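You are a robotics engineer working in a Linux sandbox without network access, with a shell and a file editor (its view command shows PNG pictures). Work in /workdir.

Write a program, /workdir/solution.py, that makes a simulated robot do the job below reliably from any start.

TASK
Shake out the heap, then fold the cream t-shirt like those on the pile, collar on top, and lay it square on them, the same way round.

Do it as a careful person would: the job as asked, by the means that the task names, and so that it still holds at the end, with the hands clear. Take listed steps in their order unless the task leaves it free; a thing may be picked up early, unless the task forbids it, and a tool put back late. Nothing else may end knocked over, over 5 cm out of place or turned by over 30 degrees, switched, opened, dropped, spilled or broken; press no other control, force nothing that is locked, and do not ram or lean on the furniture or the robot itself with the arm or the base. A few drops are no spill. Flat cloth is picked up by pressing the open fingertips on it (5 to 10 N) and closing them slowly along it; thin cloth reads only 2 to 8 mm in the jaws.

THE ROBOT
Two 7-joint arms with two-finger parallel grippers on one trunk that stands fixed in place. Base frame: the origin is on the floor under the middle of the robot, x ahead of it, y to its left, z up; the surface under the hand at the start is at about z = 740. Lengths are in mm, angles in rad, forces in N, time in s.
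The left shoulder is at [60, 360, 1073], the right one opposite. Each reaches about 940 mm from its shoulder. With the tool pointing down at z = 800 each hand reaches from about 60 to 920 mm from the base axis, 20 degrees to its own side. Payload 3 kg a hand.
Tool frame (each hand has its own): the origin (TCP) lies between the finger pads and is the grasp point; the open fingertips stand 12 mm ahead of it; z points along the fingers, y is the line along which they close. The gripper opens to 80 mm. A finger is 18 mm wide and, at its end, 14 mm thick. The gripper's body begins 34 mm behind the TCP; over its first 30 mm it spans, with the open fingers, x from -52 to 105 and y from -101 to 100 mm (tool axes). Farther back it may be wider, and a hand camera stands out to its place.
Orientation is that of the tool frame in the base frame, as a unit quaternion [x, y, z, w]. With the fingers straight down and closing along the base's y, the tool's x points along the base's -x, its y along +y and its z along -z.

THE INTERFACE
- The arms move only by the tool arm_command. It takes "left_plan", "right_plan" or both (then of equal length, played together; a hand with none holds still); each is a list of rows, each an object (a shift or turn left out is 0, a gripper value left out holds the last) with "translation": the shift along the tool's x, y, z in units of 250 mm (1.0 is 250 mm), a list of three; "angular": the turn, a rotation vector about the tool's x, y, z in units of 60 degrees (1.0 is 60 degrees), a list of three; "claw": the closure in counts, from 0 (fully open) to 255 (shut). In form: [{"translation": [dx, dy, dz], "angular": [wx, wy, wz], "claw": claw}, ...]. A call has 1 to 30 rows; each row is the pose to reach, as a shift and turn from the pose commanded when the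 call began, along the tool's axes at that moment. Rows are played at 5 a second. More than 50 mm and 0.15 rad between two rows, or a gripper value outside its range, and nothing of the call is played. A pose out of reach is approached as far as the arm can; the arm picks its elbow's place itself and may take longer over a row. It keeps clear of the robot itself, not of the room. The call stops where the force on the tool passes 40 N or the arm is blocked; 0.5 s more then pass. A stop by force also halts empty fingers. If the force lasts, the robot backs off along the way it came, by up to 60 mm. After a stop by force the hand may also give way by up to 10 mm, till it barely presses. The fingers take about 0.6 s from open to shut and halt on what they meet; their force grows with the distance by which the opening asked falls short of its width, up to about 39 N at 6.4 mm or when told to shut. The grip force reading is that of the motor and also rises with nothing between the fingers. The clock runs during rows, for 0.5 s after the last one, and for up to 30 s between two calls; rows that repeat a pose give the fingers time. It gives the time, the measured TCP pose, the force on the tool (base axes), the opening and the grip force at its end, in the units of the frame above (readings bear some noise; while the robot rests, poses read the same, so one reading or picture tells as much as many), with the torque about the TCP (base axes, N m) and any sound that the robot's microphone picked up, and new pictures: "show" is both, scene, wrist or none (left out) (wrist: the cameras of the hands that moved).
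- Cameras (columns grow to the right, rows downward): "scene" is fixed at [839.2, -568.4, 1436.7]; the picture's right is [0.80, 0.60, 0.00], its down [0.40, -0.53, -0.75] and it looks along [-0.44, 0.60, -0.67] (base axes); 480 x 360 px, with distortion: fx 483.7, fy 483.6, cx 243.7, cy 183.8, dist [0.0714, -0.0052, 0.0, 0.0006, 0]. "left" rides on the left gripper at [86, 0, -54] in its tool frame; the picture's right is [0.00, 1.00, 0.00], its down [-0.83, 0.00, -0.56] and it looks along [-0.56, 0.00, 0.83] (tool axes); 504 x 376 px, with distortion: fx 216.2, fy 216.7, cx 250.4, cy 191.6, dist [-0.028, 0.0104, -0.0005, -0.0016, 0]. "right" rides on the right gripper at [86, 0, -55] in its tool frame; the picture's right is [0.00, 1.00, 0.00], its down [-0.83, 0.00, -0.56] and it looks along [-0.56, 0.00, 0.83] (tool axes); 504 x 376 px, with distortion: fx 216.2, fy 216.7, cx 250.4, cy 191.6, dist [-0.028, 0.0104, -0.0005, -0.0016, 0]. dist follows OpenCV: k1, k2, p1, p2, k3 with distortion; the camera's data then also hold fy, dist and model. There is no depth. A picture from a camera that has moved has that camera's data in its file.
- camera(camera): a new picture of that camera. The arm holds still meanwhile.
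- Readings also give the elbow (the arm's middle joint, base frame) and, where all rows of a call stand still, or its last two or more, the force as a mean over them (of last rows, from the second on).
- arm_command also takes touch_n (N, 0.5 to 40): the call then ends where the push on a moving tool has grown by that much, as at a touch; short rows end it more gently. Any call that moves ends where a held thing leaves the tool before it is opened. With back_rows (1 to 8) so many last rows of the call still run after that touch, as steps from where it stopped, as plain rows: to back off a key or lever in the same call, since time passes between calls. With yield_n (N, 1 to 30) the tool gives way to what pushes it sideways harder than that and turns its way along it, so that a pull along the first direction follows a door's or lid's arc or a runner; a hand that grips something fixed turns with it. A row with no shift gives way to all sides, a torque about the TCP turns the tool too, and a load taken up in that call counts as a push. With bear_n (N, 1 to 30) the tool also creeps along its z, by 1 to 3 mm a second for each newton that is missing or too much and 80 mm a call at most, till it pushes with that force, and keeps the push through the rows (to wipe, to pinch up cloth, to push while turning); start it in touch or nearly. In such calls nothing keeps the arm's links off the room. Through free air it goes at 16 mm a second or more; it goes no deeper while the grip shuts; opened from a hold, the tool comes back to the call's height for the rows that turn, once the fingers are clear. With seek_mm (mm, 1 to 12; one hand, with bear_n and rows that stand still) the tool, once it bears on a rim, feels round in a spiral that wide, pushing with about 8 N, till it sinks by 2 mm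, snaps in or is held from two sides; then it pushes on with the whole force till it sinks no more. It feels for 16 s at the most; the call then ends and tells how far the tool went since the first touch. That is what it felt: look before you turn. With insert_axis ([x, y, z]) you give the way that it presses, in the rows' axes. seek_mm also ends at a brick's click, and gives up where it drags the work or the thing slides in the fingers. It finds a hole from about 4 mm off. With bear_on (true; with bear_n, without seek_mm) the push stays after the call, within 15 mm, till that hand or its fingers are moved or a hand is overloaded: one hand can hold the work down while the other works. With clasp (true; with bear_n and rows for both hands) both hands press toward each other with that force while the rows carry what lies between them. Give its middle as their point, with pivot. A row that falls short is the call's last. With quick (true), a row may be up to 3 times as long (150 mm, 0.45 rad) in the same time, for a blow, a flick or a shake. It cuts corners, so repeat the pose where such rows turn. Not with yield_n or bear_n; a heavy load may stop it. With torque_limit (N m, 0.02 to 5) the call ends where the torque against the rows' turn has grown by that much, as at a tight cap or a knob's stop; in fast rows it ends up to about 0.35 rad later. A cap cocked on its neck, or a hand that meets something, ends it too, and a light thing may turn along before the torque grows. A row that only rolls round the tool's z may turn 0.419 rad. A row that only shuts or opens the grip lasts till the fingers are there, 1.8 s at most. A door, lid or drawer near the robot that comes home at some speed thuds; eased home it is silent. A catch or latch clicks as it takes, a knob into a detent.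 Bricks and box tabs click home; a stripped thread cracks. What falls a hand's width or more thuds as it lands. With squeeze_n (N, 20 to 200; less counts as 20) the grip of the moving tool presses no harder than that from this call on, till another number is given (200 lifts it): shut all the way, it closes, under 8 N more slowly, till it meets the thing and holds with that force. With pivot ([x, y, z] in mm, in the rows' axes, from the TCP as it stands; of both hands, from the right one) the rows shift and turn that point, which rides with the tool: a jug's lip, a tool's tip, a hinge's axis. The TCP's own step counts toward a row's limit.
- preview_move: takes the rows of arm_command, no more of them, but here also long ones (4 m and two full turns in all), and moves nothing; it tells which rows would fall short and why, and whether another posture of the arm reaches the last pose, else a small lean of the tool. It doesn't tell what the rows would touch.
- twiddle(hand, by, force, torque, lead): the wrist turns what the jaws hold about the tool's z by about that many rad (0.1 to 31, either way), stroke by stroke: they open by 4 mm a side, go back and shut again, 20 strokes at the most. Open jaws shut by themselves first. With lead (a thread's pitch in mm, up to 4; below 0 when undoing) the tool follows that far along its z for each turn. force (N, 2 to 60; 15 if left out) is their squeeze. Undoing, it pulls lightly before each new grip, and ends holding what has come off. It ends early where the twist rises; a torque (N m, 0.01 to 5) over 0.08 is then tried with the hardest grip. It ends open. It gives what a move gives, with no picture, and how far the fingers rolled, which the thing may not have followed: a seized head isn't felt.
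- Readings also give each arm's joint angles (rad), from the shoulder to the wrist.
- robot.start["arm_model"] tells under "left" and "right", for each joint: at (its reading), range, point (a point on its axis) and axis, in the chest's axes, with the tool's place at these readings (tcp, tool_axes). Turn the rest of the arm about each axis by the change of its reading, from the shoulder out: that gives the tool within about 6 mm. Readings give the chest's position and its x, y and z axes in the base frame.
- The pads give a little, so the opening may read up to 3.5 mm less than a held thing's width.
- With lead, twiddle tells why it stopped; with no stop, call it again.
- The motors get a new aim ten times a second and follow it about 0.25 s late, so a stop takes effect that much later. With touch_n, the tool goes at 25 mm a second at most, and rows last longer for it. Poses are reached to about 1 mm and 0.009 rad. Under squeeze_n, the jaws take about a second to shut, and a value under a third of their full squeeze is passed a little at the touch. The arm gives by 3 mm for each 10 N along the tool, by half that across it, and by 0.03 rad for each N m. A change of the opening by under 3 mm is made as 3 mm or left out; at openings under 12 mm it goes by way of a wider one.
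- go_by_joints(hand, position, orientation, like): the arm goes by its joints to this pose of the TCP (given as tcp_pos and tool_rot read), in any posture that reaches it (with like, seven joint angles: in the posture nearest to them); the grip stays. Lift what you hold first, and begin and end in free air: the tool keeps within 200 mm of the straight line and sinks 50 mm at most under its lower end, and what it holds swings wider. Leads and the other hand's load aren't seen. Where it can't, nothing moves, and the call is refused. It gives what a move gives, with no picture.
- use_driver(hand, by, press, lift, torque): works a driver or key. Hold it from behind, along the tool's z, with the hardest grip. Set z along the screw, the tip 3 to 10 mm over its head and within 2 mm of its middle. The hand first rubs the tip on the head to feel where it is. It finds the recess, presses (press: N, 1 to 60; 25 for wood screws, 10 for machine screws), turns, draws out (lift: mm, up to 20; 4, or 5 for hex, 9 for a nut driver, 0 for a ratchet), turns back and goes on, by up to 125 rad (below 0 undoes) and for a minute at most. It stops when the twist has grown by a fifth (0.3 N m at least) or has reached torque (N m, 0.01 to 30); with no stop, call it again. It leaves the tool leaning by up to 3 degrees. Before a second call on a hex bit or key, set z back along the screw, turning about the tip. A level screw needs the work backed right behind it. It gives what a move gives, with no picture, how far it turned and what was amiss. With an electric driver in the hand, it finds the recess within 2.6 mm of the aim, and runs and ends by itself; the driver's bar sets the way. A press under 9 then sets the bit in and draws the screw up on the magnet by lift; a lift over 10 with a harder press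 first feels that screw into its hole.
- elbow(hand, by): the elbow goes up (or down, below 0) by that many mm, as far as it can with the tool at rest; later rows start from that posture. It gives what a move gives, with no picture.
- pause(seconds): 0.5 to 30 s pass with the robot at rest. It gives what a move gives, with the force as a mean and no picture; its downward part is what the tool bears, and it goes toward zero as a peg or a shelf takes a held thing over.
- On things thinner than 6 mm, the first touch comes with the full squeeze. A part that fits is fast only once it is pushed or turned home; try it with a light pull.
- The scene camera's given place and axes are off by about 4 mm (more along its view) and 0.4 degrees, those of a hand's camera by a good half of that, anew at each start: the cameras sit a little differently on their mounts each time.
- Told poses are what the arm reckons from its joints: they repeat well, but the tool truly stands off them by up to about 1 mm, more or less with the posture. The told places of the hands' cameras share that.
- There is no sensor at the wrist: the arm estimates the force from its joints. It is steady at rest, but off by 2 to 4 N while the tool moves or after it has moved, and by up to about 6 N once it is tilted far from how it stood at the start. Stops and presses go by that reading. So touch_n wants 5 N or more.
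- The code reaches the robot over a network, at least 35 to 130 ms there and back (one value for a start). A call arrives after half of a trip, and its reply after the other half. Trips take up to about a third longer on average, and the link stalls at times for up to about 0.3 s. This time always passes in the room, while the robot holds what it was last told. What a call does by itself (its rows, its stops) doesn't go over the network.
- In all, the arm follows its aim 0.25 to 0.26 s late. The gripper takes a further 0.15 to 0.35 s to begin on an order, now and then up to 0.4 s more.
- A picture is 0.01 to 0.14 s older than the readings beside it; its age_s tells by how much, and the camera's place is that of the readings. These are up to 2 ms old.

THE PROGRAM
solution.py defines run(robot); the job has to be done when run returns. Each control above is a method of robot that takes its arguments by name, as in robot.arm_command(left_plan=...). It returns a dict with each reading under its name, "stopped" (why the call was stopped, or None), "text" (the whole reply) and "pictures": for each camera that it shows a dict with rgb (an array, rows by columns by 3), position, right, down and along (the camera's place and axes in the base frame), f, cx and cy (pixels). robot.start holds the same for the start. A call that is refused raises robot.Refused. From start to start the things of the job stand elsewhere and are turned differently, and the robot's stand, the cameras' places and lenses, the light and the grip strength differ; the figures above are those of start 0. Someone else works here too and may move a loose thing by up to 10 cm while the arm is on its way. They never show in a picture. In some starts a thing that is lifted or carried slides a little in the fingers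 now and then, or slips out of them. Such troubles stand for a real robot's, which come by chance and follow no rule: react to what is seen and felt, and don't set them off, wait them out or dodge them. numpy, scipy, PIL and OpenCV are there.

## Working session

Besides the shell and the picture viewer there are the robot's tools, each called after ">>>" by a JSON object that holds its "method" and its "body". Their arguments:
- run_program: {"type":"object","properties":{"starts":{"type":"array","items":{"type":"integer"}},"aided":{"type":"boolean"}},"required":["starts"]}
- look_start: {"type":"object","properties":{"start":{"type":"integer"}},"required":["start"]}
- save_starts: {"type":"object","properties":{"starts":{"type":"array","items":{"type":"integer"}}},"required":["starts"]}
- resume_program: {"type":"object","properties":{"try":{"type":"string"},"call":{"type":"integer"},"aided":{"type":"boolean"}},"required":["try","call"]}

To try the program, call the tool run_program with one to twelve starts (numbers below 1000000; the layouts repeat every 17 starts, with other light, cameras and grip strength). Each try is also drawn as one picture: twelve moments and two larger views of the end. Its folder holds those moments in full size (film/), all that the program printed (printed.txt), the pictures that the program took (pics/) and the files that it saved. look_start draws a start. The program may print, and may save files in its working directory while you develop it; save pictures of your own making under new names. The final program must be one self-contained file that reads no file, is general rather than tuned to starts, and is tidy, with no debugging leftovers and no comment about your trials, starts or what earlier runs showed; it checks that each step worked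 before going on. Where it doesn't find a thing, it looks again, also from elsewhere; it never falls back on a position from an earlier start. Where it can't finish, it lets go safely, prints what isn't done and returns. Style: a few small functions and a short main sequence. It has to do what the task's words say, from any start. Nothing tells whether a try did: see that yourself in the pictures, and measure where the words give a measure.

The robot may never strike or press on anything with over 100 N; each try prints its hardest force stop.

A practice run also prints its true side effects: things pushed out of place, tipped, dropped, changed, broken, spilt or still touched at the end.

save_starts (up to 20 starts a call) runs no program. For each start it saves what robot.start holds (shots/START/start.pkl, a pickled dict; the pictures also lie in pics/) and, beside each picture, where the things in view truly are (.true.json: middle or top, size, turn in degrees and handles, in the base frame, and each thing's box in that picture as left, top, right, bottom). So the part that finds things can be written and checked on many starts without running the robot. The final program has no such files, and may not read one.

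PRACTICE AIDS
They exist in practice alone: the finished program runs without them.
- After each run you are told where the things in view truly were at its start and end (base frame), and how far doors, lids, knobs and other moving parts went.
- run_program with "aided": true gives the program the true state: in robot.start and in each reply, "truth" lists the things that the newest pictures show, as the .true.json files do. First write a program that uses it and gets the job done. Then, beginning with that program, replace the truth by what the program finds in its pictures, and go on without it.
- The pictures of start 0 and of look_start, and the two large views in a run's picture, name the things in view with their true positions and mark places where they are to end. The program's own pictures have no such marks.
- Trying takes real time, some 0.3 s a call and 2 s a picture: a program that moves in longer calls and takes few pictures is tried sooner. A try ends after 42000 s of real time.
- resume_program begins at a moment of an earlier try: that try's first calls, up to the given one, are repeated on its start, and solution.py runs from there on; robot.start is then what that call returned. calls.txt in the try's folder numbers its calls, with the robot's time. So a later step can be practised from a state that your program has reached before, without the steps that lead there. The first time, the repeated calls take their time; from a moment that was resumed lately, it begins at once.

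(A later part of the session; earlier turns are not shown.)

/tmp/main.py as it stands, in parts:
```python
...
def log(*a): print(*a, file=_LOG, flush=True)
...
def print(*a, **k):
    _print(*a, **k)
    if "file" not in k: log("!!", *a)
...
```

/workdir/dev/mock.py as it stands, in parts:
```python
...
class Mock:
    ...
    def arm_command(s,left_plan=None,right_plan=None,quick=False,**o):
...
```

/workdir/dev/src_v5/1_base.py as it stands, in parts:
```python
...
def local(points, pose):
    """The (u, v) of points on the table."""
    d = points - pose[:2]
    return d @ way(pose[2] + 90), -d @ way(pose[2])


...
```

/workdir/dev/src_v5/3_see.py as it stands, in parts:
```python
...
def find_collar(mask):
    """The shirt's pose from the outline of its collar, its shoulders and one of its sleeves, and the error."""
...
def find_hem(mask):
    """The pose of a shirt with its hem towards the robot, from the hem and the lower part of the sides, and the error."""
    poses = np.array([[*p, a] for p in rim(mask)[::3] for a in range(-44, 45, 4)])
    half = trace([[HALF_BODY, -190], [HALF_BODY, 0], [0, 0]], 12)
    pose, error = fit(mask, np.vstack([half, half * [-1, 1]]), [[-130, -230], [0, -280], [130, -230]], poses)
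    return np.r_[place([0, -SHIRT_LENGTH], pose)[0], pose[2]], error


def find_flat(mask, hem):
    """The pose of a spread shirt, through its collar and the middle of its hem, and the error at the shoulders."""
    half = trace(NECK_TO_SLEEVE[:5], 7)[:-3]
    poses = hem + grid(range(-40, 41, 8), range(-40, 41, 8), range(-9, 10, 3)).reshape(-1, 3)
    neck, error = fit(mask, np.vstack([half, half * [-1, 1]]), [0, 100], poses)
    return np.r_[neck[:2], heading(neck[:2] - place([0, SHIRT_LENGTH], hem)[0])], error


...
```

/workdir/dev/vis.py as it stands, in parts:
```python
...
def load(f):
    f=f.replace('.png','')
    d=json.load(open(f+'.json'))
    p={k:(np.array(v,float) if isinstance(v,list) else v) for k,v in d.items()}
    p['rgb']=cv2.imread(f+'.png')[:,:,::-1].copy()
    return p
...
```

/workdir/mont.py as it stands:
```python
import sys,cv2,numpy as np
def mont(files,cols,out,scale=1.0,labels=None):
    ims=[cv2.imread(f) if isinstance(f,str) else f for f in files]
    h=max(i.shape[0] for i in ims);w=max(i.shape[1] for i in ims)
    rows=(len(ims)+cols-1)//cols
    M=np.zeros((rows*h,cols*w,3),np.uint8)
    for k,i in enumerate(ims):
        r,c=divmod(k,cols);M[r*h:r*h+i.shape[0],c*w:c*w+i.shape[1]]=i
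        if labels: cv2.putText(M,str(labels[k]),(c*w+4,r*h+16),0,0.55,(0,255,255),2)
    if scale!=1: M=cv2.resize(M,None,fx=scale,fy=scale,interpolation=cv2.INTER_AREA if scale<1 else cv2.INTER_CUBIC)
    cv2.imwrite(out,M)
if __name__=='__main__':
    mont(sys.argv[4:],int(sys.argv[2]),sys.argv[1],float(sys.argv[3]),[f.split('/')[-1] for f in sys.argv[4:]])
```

```bash
cd /workdir; cat > dev/grips.py <<'E'
import re,glob,sys,collections
rows=[]
for f in sum((sorted(glob.glob(f'runs/{r}_start*/log.txt')) for r in sys.argv[1:]),[]):
    cur={}
    for l in open(f):
        w=l.split()
        if len(w)<3 or not w[0].isdigit() or not w[1].startswith('['): continue
        for h,wd,g in re.findall(r' ([lr]) \[.*?\] w([\d.]+) g(\d+)',l):
            wd=float(wd); g=int(g)
            if 'pinch' in w[2]:
                if wd<20 and wd>1: cur[h]=[f.split('/')[1],w[0],w[2].split('/')[0],h,[(wd,g)]]; rows.append(cur[h])
                else: cur.pop(h,None)
            elif h in cur:
                if wd>20: cur.pop(h)
                else:
                    cur[h][4].append((wd,g))
                    if wd<1: cur.pop(h)
C=collections.Counter()
for r in rows:
    if len(r[4])<2: continue
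    lost=r[4][-1][0]<1; G=[g for w,g in r[4][1:] if w>1] or [-1]
    k=(r[2][:10],min(G[-1]//8*8,32)); C[k+(lost,)]+=1
    if lost or G[-1]<8: print(*r[:4],r[4])
for k in sorted({k[:2] for k in C}): print(k,'kept',C[k+(False,)],'lost',C[k+(True,)])
E
python3 dev/grips.py 025 026 027 030
```

```text
025_start204 53 lay_single r [(4.3, 6), (4.0, 5), (4.0, 6)]
025_start205 11 take_tip l [(4.6, 7), (4.4, 7), (4.4, 7), (4.4, 6), (4.4, 6), (4.4, 6), (4.4, 6), (4.4, 7)]
025_start205 53 lay_single r [(5.1, 5), (4.8, 5), (4.8, 4)]
025_start206 31 spread l [(2.6, 6), (2.6, 6), (2.6, 5), (2.4, 5)]
025_start207 11 take_tip r [(5.1, 6), (5.1, 6)]
025_start209 40 take_tip r [(6.6, 8), (6.6, 8), (6.4, 7), (6.4, 8), (6.4, 7)]
025_start209 76 take_tip l [(4.4, 5), (4.4, 4), (4.4, 4), (4.4, 4), (4.4, 4)]
025_start212 11 take_tip r [(5.3, 4), (5.3, 3)]
025_start212 28 take_tip r [(4.6, 5), (4.6, 4), (4.6, 4), (4.6, 5), (4.6, 4)]
025_start214 43 spread r [(6.4, 7), (6.4, 6), (6.4, 6), (5.8, 4)]
025_start217 11 take_tip l [(5.5, 7), (4.8, 5), (4.8, 5), (4.8, 5), (4.7, 5), (4.7, 5), (4.5, 5), (4.5, 5)]
025_start220 58 lay_on_pile l [(2.9, 6), (2.5, 5), (2.5, 5)]
025_start220 58 lay_on_pile r [(7.5, 8), (6.2, 6), (6.2, 6)]
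026_start222 12 take_tips l [(4.8, 6), (4.6, 5), (4.6, 6), (4.6, 5), (4.6, 6), (4.6, 6), (4.6, 5), (4.6, 5)]
026_start224 22 take_tips l [(4.0, 8), (4.0, 7), (4.0, 7), (4.0, 7), (4.0, 7), (4.0, 7), (4.0, 6), (3.7, 7)]
026_start224 43 take_tips l [(3.1, 8), (3.1, 7), (3.1, 8), (3.1, 8), (2.9, 7), (2.9, 8), (2.9, 7), (2.9, 7)]
026_start224 51 take_tips r [(5.1, 6), (4.8, 6), (4.8, 6), (4.8, 6), (4.8, 6)]
026_start224 63 take_tips r [(5.1, 6), (5.1, 6), (5.1, 6), (5.1, 6), (5.1, 5)]
026_start225 32 spread r [(3.7, 8), (3.7, 7), (3.7, 8), (3.5, 7)]
026_start225 44 spread r [(3.7, 7), (3.5, 7), (3.5, 6), (3.5, 7)]
026_start225 58 take_tips l [(12.3, 2), (6.6, 8), (6.6, 8), (6.6, 7), (6.4, 7), (6.4, 8), (6.4, 7), (6.4, 7)]
026_start225 89 take_tips r [(7.0, 7), (6.8, 7), (0.0, 16)]
026_start226 12 take_tips l [(5.6, 5), (4.7, 4), (4.7, 4), (4.7, 3), (4.7, 3), (4.7, 3), (4.7, 4), (4.7, 3)]
026_start226 32 spread l [(4.3, 7), (4.0, 7), (4.0, 6), (4.0, 6)]
026_start227 70 lay_on_pile r [(5.8, 8), (5.1, 4), (5.2, 4)]
026_start229 22 take_tips l [(4.7, 5), (4.3, 4), (4.3, 5), (4.0, 4), (4.0, 4), (4.0, 4), (4.0, 3), (4.0, 4)]
026_start229 43 take_tips l [(4.3, 8), (4.3, 7), (4.3, 7), (4.3, 6), (4.3, 7), (4.3, 7), (4.3, 7)]
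026_start229 51 take_tips r [(6.2, 9), (4.7, 2), (0.0, 16)]
026_start229 88 take_tips l [(4.0, 7), (4.0, 8), (4.0, 7), (4.0, 6), (4.0, 7), (4.0, 7), (4.0, 7), (4.0, 6)]
026_start231 46 take_tips l [(6.8, 0), (4.4, 7), (4.4, 7), (4.4, 7), (4.3, 7), (4.3, 7), (4.3, 7), (4.3, 7), (4.3, 7)]
026_start233 32 spread r [(4.0, 8), (4.0, 8), (4.0, 7), (3.6, 7)]
026_start233 43 fold_sides l [(4.7, 6), (4.3, 6), (4.3, 6)]
026_start237 20 take_tips r [(6.7, 5), (6.3, 5), (0.0, 15)]
026_start237 44 take_tips r [(5.5, 4), (5.2, 3), (0.0, 16)]
026_start237 81 take_tips l [(5.2, 5), (4.8, 5), (4.8, 4), (4.8, 4), (4.8, 4)]
027_start238 12 take_tips l [(5.8, 7), (4.9, 4), (4.9, 4), (4.8, 4), (4.8, 4), (4.8, 4), (4.8, 4), (4.8, 3)]
027_start238 32 spread_by_hem r [(3.2, 7), (3.1, 6), (3.1, 6), (3.1, 6)]
027_start238 71 lay_on_pile r [(7.1, 8), (6.6, 7), (6.6, 7)]
027_start240 121 spread_by_hem r [(3.2, 6), (3.2, 6), (3.2, 6), (3.2, 5)]
027_start241 106 take_tips l [(5.8, 5), (5.8, 4), (5.6, 5), (5.6, 4), (5.6, 4), (5.6, 5), (5.6, 4), (5.6, 4)]
027_start243 32 spread_by_hem l [(2.6, 6), (2.6, 6), (2.6, 6), (2.6, 6)]
027_start243 44 fold_sides r [(3.1, 6), (3.1, 6), (2.9, 5)]
027_start243 75 lay_on_pile l [(6.0, 5), (5.2, 2), (5.2, 3)]
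027_start243 75 lay_on_pile r [(8.3, 9), (7.8, 8), (7.8, 7)]
027_start243 123 take_tips r [(8.6, 9), (6.5, 4)]
027_start245 20 take_tips r [(4.2, 7), (4.2, 6), (4.2, 7), (4.2, 6), (4.2, 6)]
027_start245 33 spread_by_hem r [(2.3, 6), (2.3, 5), (2.3, 5), (2.3, 5)]
027_start246 30 take_tips r [(5.4, 3), (4.8, 5), (4.8, 5), (4.8, 5), (4.5, 4)]
027_start246 42 spread_by_hem r [(3.9, 7), (3.6, 6), (3.6, 7), (3.6, 6)]
027_start246 53 spread_by_shoulders l [(4.5, 8), (4.2, 8), (4.2, 7), (4.2, 7)]
027_start246 53 spread_by_shoulders r [(4.5, 4), (4.2, 4), (4.2, 4), (4.2, 4)]
027_start247 32 spread_by_hem l [(4.2, 8), (4.0, 7), (4.0, 7), (4.0, 7)]
027_start248 33 take_tips l [(4.5, 5), (4.3, 4), (4.3, 4), (4.3, 4), (4.3, 5)]
027_start250 32 spread_by_hem r [(3.3, 9), (3.0, 7), (3.0, 7), (3.0, 7)]
027_start251 56 take_tips l [(4.1, 8), (3.2, 6), (3.2, 5), (3.2, 6), (3.2, 5), (3.2, 5), (3.2, 5), (3.2, 5), (3.2, 5)]
027_start252 61 lay_on_pile r [(8.2, 8), (7.8, 7), (7.8, 7)]
027_start253 20 take_tips r [(5.3, 7), (5.3, 6), (5.3, 7), (5.3, 7), (5.3, 6)]
027_start253 33 spread_by_hem l [(2.2, 5), (2.2, 5), (2.2, 5), (2.2, 5)]
030_start255 32 spread_by_hem l [(3.0, 7), (2.9, 7), (2.9, 6), (2.9, 6)]
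030_start256 65 lay_on_pile l [(8.0, 9), (7.6, 7), (7.6, 7)]
030_start256 65 lay_on_pile r [(7.2, 10), (6.4, 8), (6.4, 7)]
030_start257 32 spread_by_hem r [(3.1, 7), (3.1, 7), (3.1, 6), (3.1, 6)]
030_start257 56 lay_on_pile l [(7.3, 8), (6.7, 6), (6.7, 6)]
030_start258 12 take_tips r [(5.1, 6), (5.1, 5)]
030_start258 43 take_tips l [(4.3, 5), (4.3, 5), (4.3, 5), (4.1, 4), (4.1, 4), (0.0, 0)]
030_start258 89 take_tips l [(4.6, 3), (4.6, 3), (4.6, 3), (4.6, 3), (4.3, 2), (0.0, 18)]
030_start258 177 spread_by_hem l [(3.5, 8), (3.5, 7), (3.5, 7), (3.2, 7)]
030_start258 210 lay_on_pile l [(8.4, 6), (7.6, 4), (7.8, 4)]
030_start259 20 take_tips r [(5.4, 6), (5.4, 6), (5.4, 6), (5.4, 6), (5.4, 5)]
030_start259 33 spread_by_hem r [(2.2, 6), (2.2, 6), (2.2, 6), (2.2, 5)]
030_start259 44 fold_sides r [(3.8, 8), (3.5, 8), (3.5, 7)]
030_start259 57 lay_on_pile l [(7.0, 7), (6.7, 6), (6.7, 5)]
030_start260 12 take_tips l [(5.0, 7), (4.5, 5), (4.5, 5), (4.5, 5), (4.5, 5), (4.2, 6), (4.2, 5), (4.2, 5)]
030_start260 32 spread_by_hem l [(2.8, 4), (2.2, 3), (2.2, 3), (2.2, 3)]
030_start260 44 fold_sides r [(4.2, 8), (4.2, 8), (4.0, 7)]
030_start261 12 take_tips l [(5.2, 7), (4.7, 6), (4.7, 6), (4.7, 6), (4.7, 6), (4.4, 5), (4.4, 6), (4.4, 6)]
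030_start261 32 spread_by_hem l [(3.4, 7), (3.1, 6), (3.1, 6), (3.1, 6)]
030_start261 43 fold_sides l [(4.2, 7), (3.9, 7), (3.9, 6)]
030_start261 57 lay_on_pile l [(7.8, 7), (7.0, 4), (7.0, 5)]
030_start264 65 take_tips l [(4.9, 6), (4.7, 6), (4.7, 6), (4.6, 5), (4.5, 6), (4.5, 5), (4.5, 4), (4.4, 5)]
030_start264 86 take_tips l [(4.3, 5), (3.9, 5), (3.9, 5), (3.9, 4), (3.7, 4), (3.7, 5), (3.7, 4), (3.8, 5)]
030_start264 94 take_tips r [(7.2, 2), (4.6, 7), (4.6, 7), (4.6, 7), (4.6, 7)]
030_start264 108 take_tips l [(4.5, 3), (4.4, 3), (4.4, 3), (4.4, 3), (4.3, 3), (4.3, 2), (4.3, 2), (4.3, 2)]
030_start264 185 spread_by_hem l [(2.8, 7), (2.7, 6), (2.7, 7), (2.7, 6)]
030_start264 185 spread_by_hem r [(4.2, 9), (3.5, 8), (3.5, 7), (3.5, 7)]
030_start266 20 take_tips r [(4.3, 4), (4.3, 4), (4.3, 4), (4.3, 3), (4.3, 5)]
030_start266 76 take_tips l [(5.1, 4), (4.9, 4), (4.9, 4), (4.8, 4), (4.7, 4), (4.7, 4), (4.7, 3), (4.7, 4)]
030_start266 84 take_tips r [(4.7, 6), (4.5, 7), (4.5, 7), (4.5, 6), (4.5, 7)]
030_start266 98 take_tips l [(5.3, 5), (5.2, 5), (5.2, 4), (5.2, 4), (5.3, 4)]
030_start266 98 take_tips r [(4.2, 6), (4.2, 6), (4.2, 6), (4.2, 6), (4.2, 6)]
030_start268 55 take_tips l [(4.2, 5), (4.2, 5), (4.2, 5), (4.2, 5), (4.2, 4), (4.2, 5), (4.2, 5), (4.2, 4)]
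030_start268 130 take_tips r [(5.8, 5), (5.6, 5), (5.6, 5), (5.6, 5), (5.6, 6)]
030_start268 168 fold_sides r [(4.0, 7), (3.8, 7), (3.8, 7)]
030_start268 180 lay_on_pile r [(7.2, 8), (6.8, 6), (6.8, 7)]
030_start269 20 take_tips r [(5.0, 5), (4.9, 4), (4.9, 4), (4.9, 4), (4.9, 5)]
030_start271 150 take_tips r [(12.8, 2), (5.4, 6), (0.0, 25)]
('fold_sides', 0) kept 6 lost 0
('fold_sides', 8) kept 31 lost 0
('fold_sides', 16) kept 11 lost 0
('fold_sides', 24) kept 9 lost 0
('fold_sides', 32) kept 15 lost 0
('lay_on_pil', 0) kept 14 lost 0
('lay_on_pil', 8) kept 24 lost 0
('lay_on_pil', 16) kept 10 lost 0
('lay_on_pil', 24) kept 4 lost 0
('lay_on_pil', 32) kept 6 lost 0
('lay_single', 0) kept 2 lost 0
('spread', 0) kept 6 lost 0
('spread', 8) kept 25 lost 0
('spread', 16) kept 17 lost 0
('spread', 24) kept 5 lost 0
('spread', 32) kept 7 lost 0
('spread_by_', 0) kept 18 lost 0
('spread_by_', 8) kept 25 lost 0
('spread_by_', 16) kept 3 lost 0
('spread_by_', 32) kept 2 lost 0
('take_off', 8) kept 1 lost 0
('take_off', 24) kept 1 lost 0
('take_tip', 0) kept 7 lost 0
('take_tip', 8) kept 4 lost 0
('take_tip', 16) kept 13 lost 0
('take_tip', 24) kept 7 lost 0
('take_tip', 32) kept 8 lost 0
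('take_tips', 0) kept 36 lost 7
('take_tips', 8) kept 46 lost 0
('take_tips', 16) kept 39 lost 0
('take_tips', 24) kept 25 lost 0
('take_tips', 32) kept 62 lost 0
```

```bash
cd /workdir; grep -l squeeze_n dev/*.py dev/*/*.py runs/*/solution.py | head; cat > solution.py <<'E'
def run(robot):
    def do(tag, claws, dz=0, **k):
        r = robot.arm_command(left_plan=[{"translation": [0, 0, dz * (i + 1) / len(claws) / 250], "claw": c} for i, c in enumerate(claws)], **k)
        print(tag, round(r["clock"], 1), "w", r["left_width"], "g", r["left_finger_force"], r["stopped"])
    do("lift", [255] * 4, -30)
    do("same", [255] * 3)
    do("squeeze 35", [255] * 3, squeeze_n=35)
    do("same", [255] * 3)
    do("squeeze 200", [255] * 3, squeeze_n=200)
    do("254", [254] * 3)
    do("255", [255] * 3)
    do("250", [250] * 3)
    do("255", [255] * 3)
    do("245", [245] * 2)
    do("255", [255] * 3)
    do("245 sq", [245, 255, 255], squeeze_n=35)
    do("255", [255] * 3)
E
```

```text
(no output)
```

>>> {"method": "resume_program", "body": {"try": "030_start258", "call": 43, "aided": true}}

```text
start 258: the program ran to its end; ended at 101 s after 13 calls; force stops 0; side effects: smock is still touched; picture: runs/033_start258/film.png
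truly, at the start (base frame, mm): cream t-shirt middle [589.0, -283.0, 773.0], its own corners (two of the hem, then the upper outer ends) [[555.0, -322.0, 775.0], [550.0, -297.0, 741.0], [604.0, -245.0, 741.0], [590.0, -403.0, 751.0]], the middle of its top edge [649.0, -301.0, 742.0], 17% lying open; folded cream t-shirt middle [481.0, -605.0, 771.0], turned -97.0 degrees; folded cream t-shirt middle [491.0, -608.0, 750.0], turned -99.0 degrees; small green olive panel middle [474.0, 207.0, 800.0], turned -90.0 degrees; small blue lily panel middle [544.0, 235.0, 800.0], turned -90.0 degrees; brass finial nut middle [384.0, 210.0, 754.0], turned 90.0 degrees; small red jug panel middle [614.0, 263.0, 800.0], turned -90.0 degrees
truly, at the end (base frame, mm): cream t-shirt middle [704.0, -254.0, 754.0], its own corners (two of the hem, then the upper outer ends) [[543.0, -284.0, 763.0], [759.0, -469.0, 743.0], [786.0, -466.0, 756.0], [724.0, -3.0, 771.0]], the middle of its top edge [762.0, -220.0, 742.0], 43% lying open; folded cream t-shirt middle [491.0, -608.0, 750.0], turned -99.0 degrees; folded cream t-shirt middle [481.0, -605.0, 771.0], turned -97.0 degrees
lift 86.4 w 4.3 g 5.1 None
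same 87.6 w 4.3 g 4.8 None
squeeze 35 88.8 w 4.3 g 5.1 None
same 90.0 w 4.3 g 5.0 None
squeeze 200 91.1 w 4.3 g 5.4 None
254 92.3 w 4.3 g 4.6 None
255 93.5 w 4.3 g 5.0 None
250 95.1 w 4.1 g 8.1 None
255 96.7 w 3.5 g 23.1 None
245 97.6 w 3.5 g 23.1 None
255 98.8 w 3.5 g 23.1 None
245 sq 100.0 w 3.5 g 22.9 None
255 101.2 w 3.5 g 22.8 None
```

```bash
cd /workdir; cat > solution.py <<'E'
def run(robot):
    def do(tag, claws, dz=0, **k):
        r = robot.arm_command(left_plan=[{"translation": [0, 0, dz * (i + 1) / len(claws) / 250], "claw": c} for i, c in enumerate(claws)], **k)
        print(tag, round(r["clock"], 1), "w", r["left_width"], "g", r["left_finger_force"], r["stopped"])
    for _ in range(3):
        do("250,255", [250, 255, 255])
        do("  rest", [255])
    for _ in range(4):
        do("225,255", [225, 255, 255])
        do("  rest", [255])
    do("lift", [255] * 4, -80)
E
```

```text
(no output)
```

>>> {"method": "resume_program", "body": {"try": "030_start258", "call": 43, "aided": true}}

```text
start 258: the program ran to its end; ended at 105 s after 15 calls; force stops 0; side effects: smock is still touched; picture: runs/034_start258/film.png
truly, at the start (base frame, mm): cream t-shirt middle [589.0, -283.0, 773.0], its own corners (two of the hem, then the upper outer ends) [[555.0, -322.0, 775.0], [550.0, -297.0, 741.0], [604.0, -245.0, 741.0], [590.0, -403.0, 751.0]], the middle of its top edge [649.0, -301.0, 742.0], 17% lying open; folded cream t-shirt middle [481.0, -605.0, 771.0], turned -97.0 degrees; folded cream t-shirt middle [491.0, -608.0, 750.0], turned -99.0 degrees; small green olive panel middle [474.0, 207.0, 800.0], turned -90.0 degrees; small blue lily panel middle [544.0, 235.0, 800.0], turned -90.0 degrees;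 brass finial nut middle [384.0, 210.0, 754.0], turned 90.0 degrees; small red jug panel middle [614.0, 263.0, 800.0], turned -90.0 degrees
truly, at the end (base frame, mm): cream t-shirt middle [684.0, -252.0, 757.0], its own corners (two of the hem, then the upper outer ends) [[537.0, -277.0, 813.0], [722.0, -468.0, 743.0], [750.0, -466.0, 755.0], [720.0, -6.0, 771.0]], the middle of its top edge [762.0, -221.0, 742.0], 44% lying open; folded cream t-shirt middle [481.0, -605.0, 771.0], turned -97.0 degrees; folded cream t-shirt middle [491.0, -608.0, 750.0], turned -99.0 degrees
250,255 87.0 w 3.5 g 23.1 None
  rest 87.8 w 3.5 g 23.0 None
250,255 89.0 w 3.5 g 23.3 None
  rest 89.8 w 3.5 g 22.8 None
250,255 91.3 w 3.5 g 23.2 None
  rest 92.1 w 3.5 g 22.6 None
225,255 93.8 w 3.5 g 23.0 None
  rest 94.6 w 3.5 g 23.0 None
225,255 96.6 w 3.5 g 23.1 None
  rest 97.4 w 3.5 g 23.1 None
225,255 99.6 w 3.5 g 23.1 None
  rest 100.3 w 3.5 g 22.9 None
225,255 102.3 w 3.5 g 23.0 None
  rest 103.1 w 3.5 g 22.9 None
lift 104.5 w 3.5 g 23.4 None
```

```bash
cd /workdir; ls /tmp/looks_*.pkl; cat > dev/faces.py <<'E'
import pickle,sys
exec(open('/workdir/dev/lib2.py').read())
from multiprocessing import Pool
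R=sum((pickle.load(open(f'/tmp/looks_{r}.pkl','rb')) for r in ('025','026','027','030')),[])
R=[r for r in R if r['mask'].sum()*4>70000 and not any(h.startswith(('fold_sides','locate','lay_on','lay_single')) for h in r['hist'][-3:])]
def one(i):
    r=R[i]; T=r['truth'][:,:2]; m=r['mask']; hp,he=find_hem(m); n=int(r['leaves'].sum())
    if he<6.4:
        fe=find_flat(m,hp)[1]; face=np.sign(local(T[0],hp)[0]-local(T[1],hp)[0]); kind='flat' if fe<4.2 else 'hem'
    else:
        cp,ce=find_collar(m)
        if ce>4.3: return None
        face=np.sign(local(T[3],cp)[0]-local(T[2],cp)[0]); kind='sleeve'
    return kind,int(face),n,f"{r['n']}c{r['call']}"
with Pool(2) as p: out=[o for o in p.map(one,range(len(R))) if o]
for kind in ('flat','hem','sleeve'):
    for face in (1,-1):
        S=sorted((o[2],o[3]) for o in out if o[:2]==(kind,face)); print(kind,face,len(S),S if face<0 or len(S)<12 else S[:12])
E
python3 dev/faces.py
```

```text
/tmp/looks_023.pkl
/tmp/looks_025.pkl
/tmp/looks_025old.pkl
/tmp/looks_026.pkl
/tmp/looks_027.pkl
/tmp/looks_030.pkl
flat 1 54 [(64, '246c60'), (96, '246c49'), (142, '216c47'), (153, '206c86'), (153, '216c58'), (161, '206c59'), (161, '206c66'), (161, '225c40'), (166, '206c48'), (168, '226c40'), (171, '225c53'), (176, '206c41')]
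flat -1 1 [(0, '231c76')]
hem 1 46 [(26, '268c73'), (36, '271c215'), (39, '255c205'), (48, '207c89'), (48, '248c41'), (55, '224c71'), (58, '237c89'), (58, '268c153'), (62, '240c117'), (63, '227c41'), (65, '258c173'), (74, '259c29')]
hem -1 14 [(0, '231c64'), (0, '240c95'), (0, '266c106'), (0, '266c115'), (0, '266c124'), (0, '266c133'), (0, '266c142'), (0, '266c151'), (0, '266c160'), (0, '266c169'), (0, '266c178'), (0, '266c187'), (0, '266c196'), (0, '266c205')]
sleeve 1 7 [(0, '223c73'), (0, '266c94'), (10, '251c74'), (131, '251c120'), (143, '264c148'), (212, '241c144'), (266, '268c94')]
sleeve -1 20 [(0, '207c37'), (0, '211c29'), (0, '212c37'), (0, '214c29'), (0, '227c29'), (0, '228c30'), (0, '231c29'), (0, '231c35'), (0, '231c41'), (0, '237c77'), (0, '248c29'), (0, '266c29'), (0, '266c50'), (0, '271c202'), (1, '224c59'), (2, '251c142'), (2, '258c160'), (7, '268c140'), (19, '251c96'), (23, '212c84')]
```

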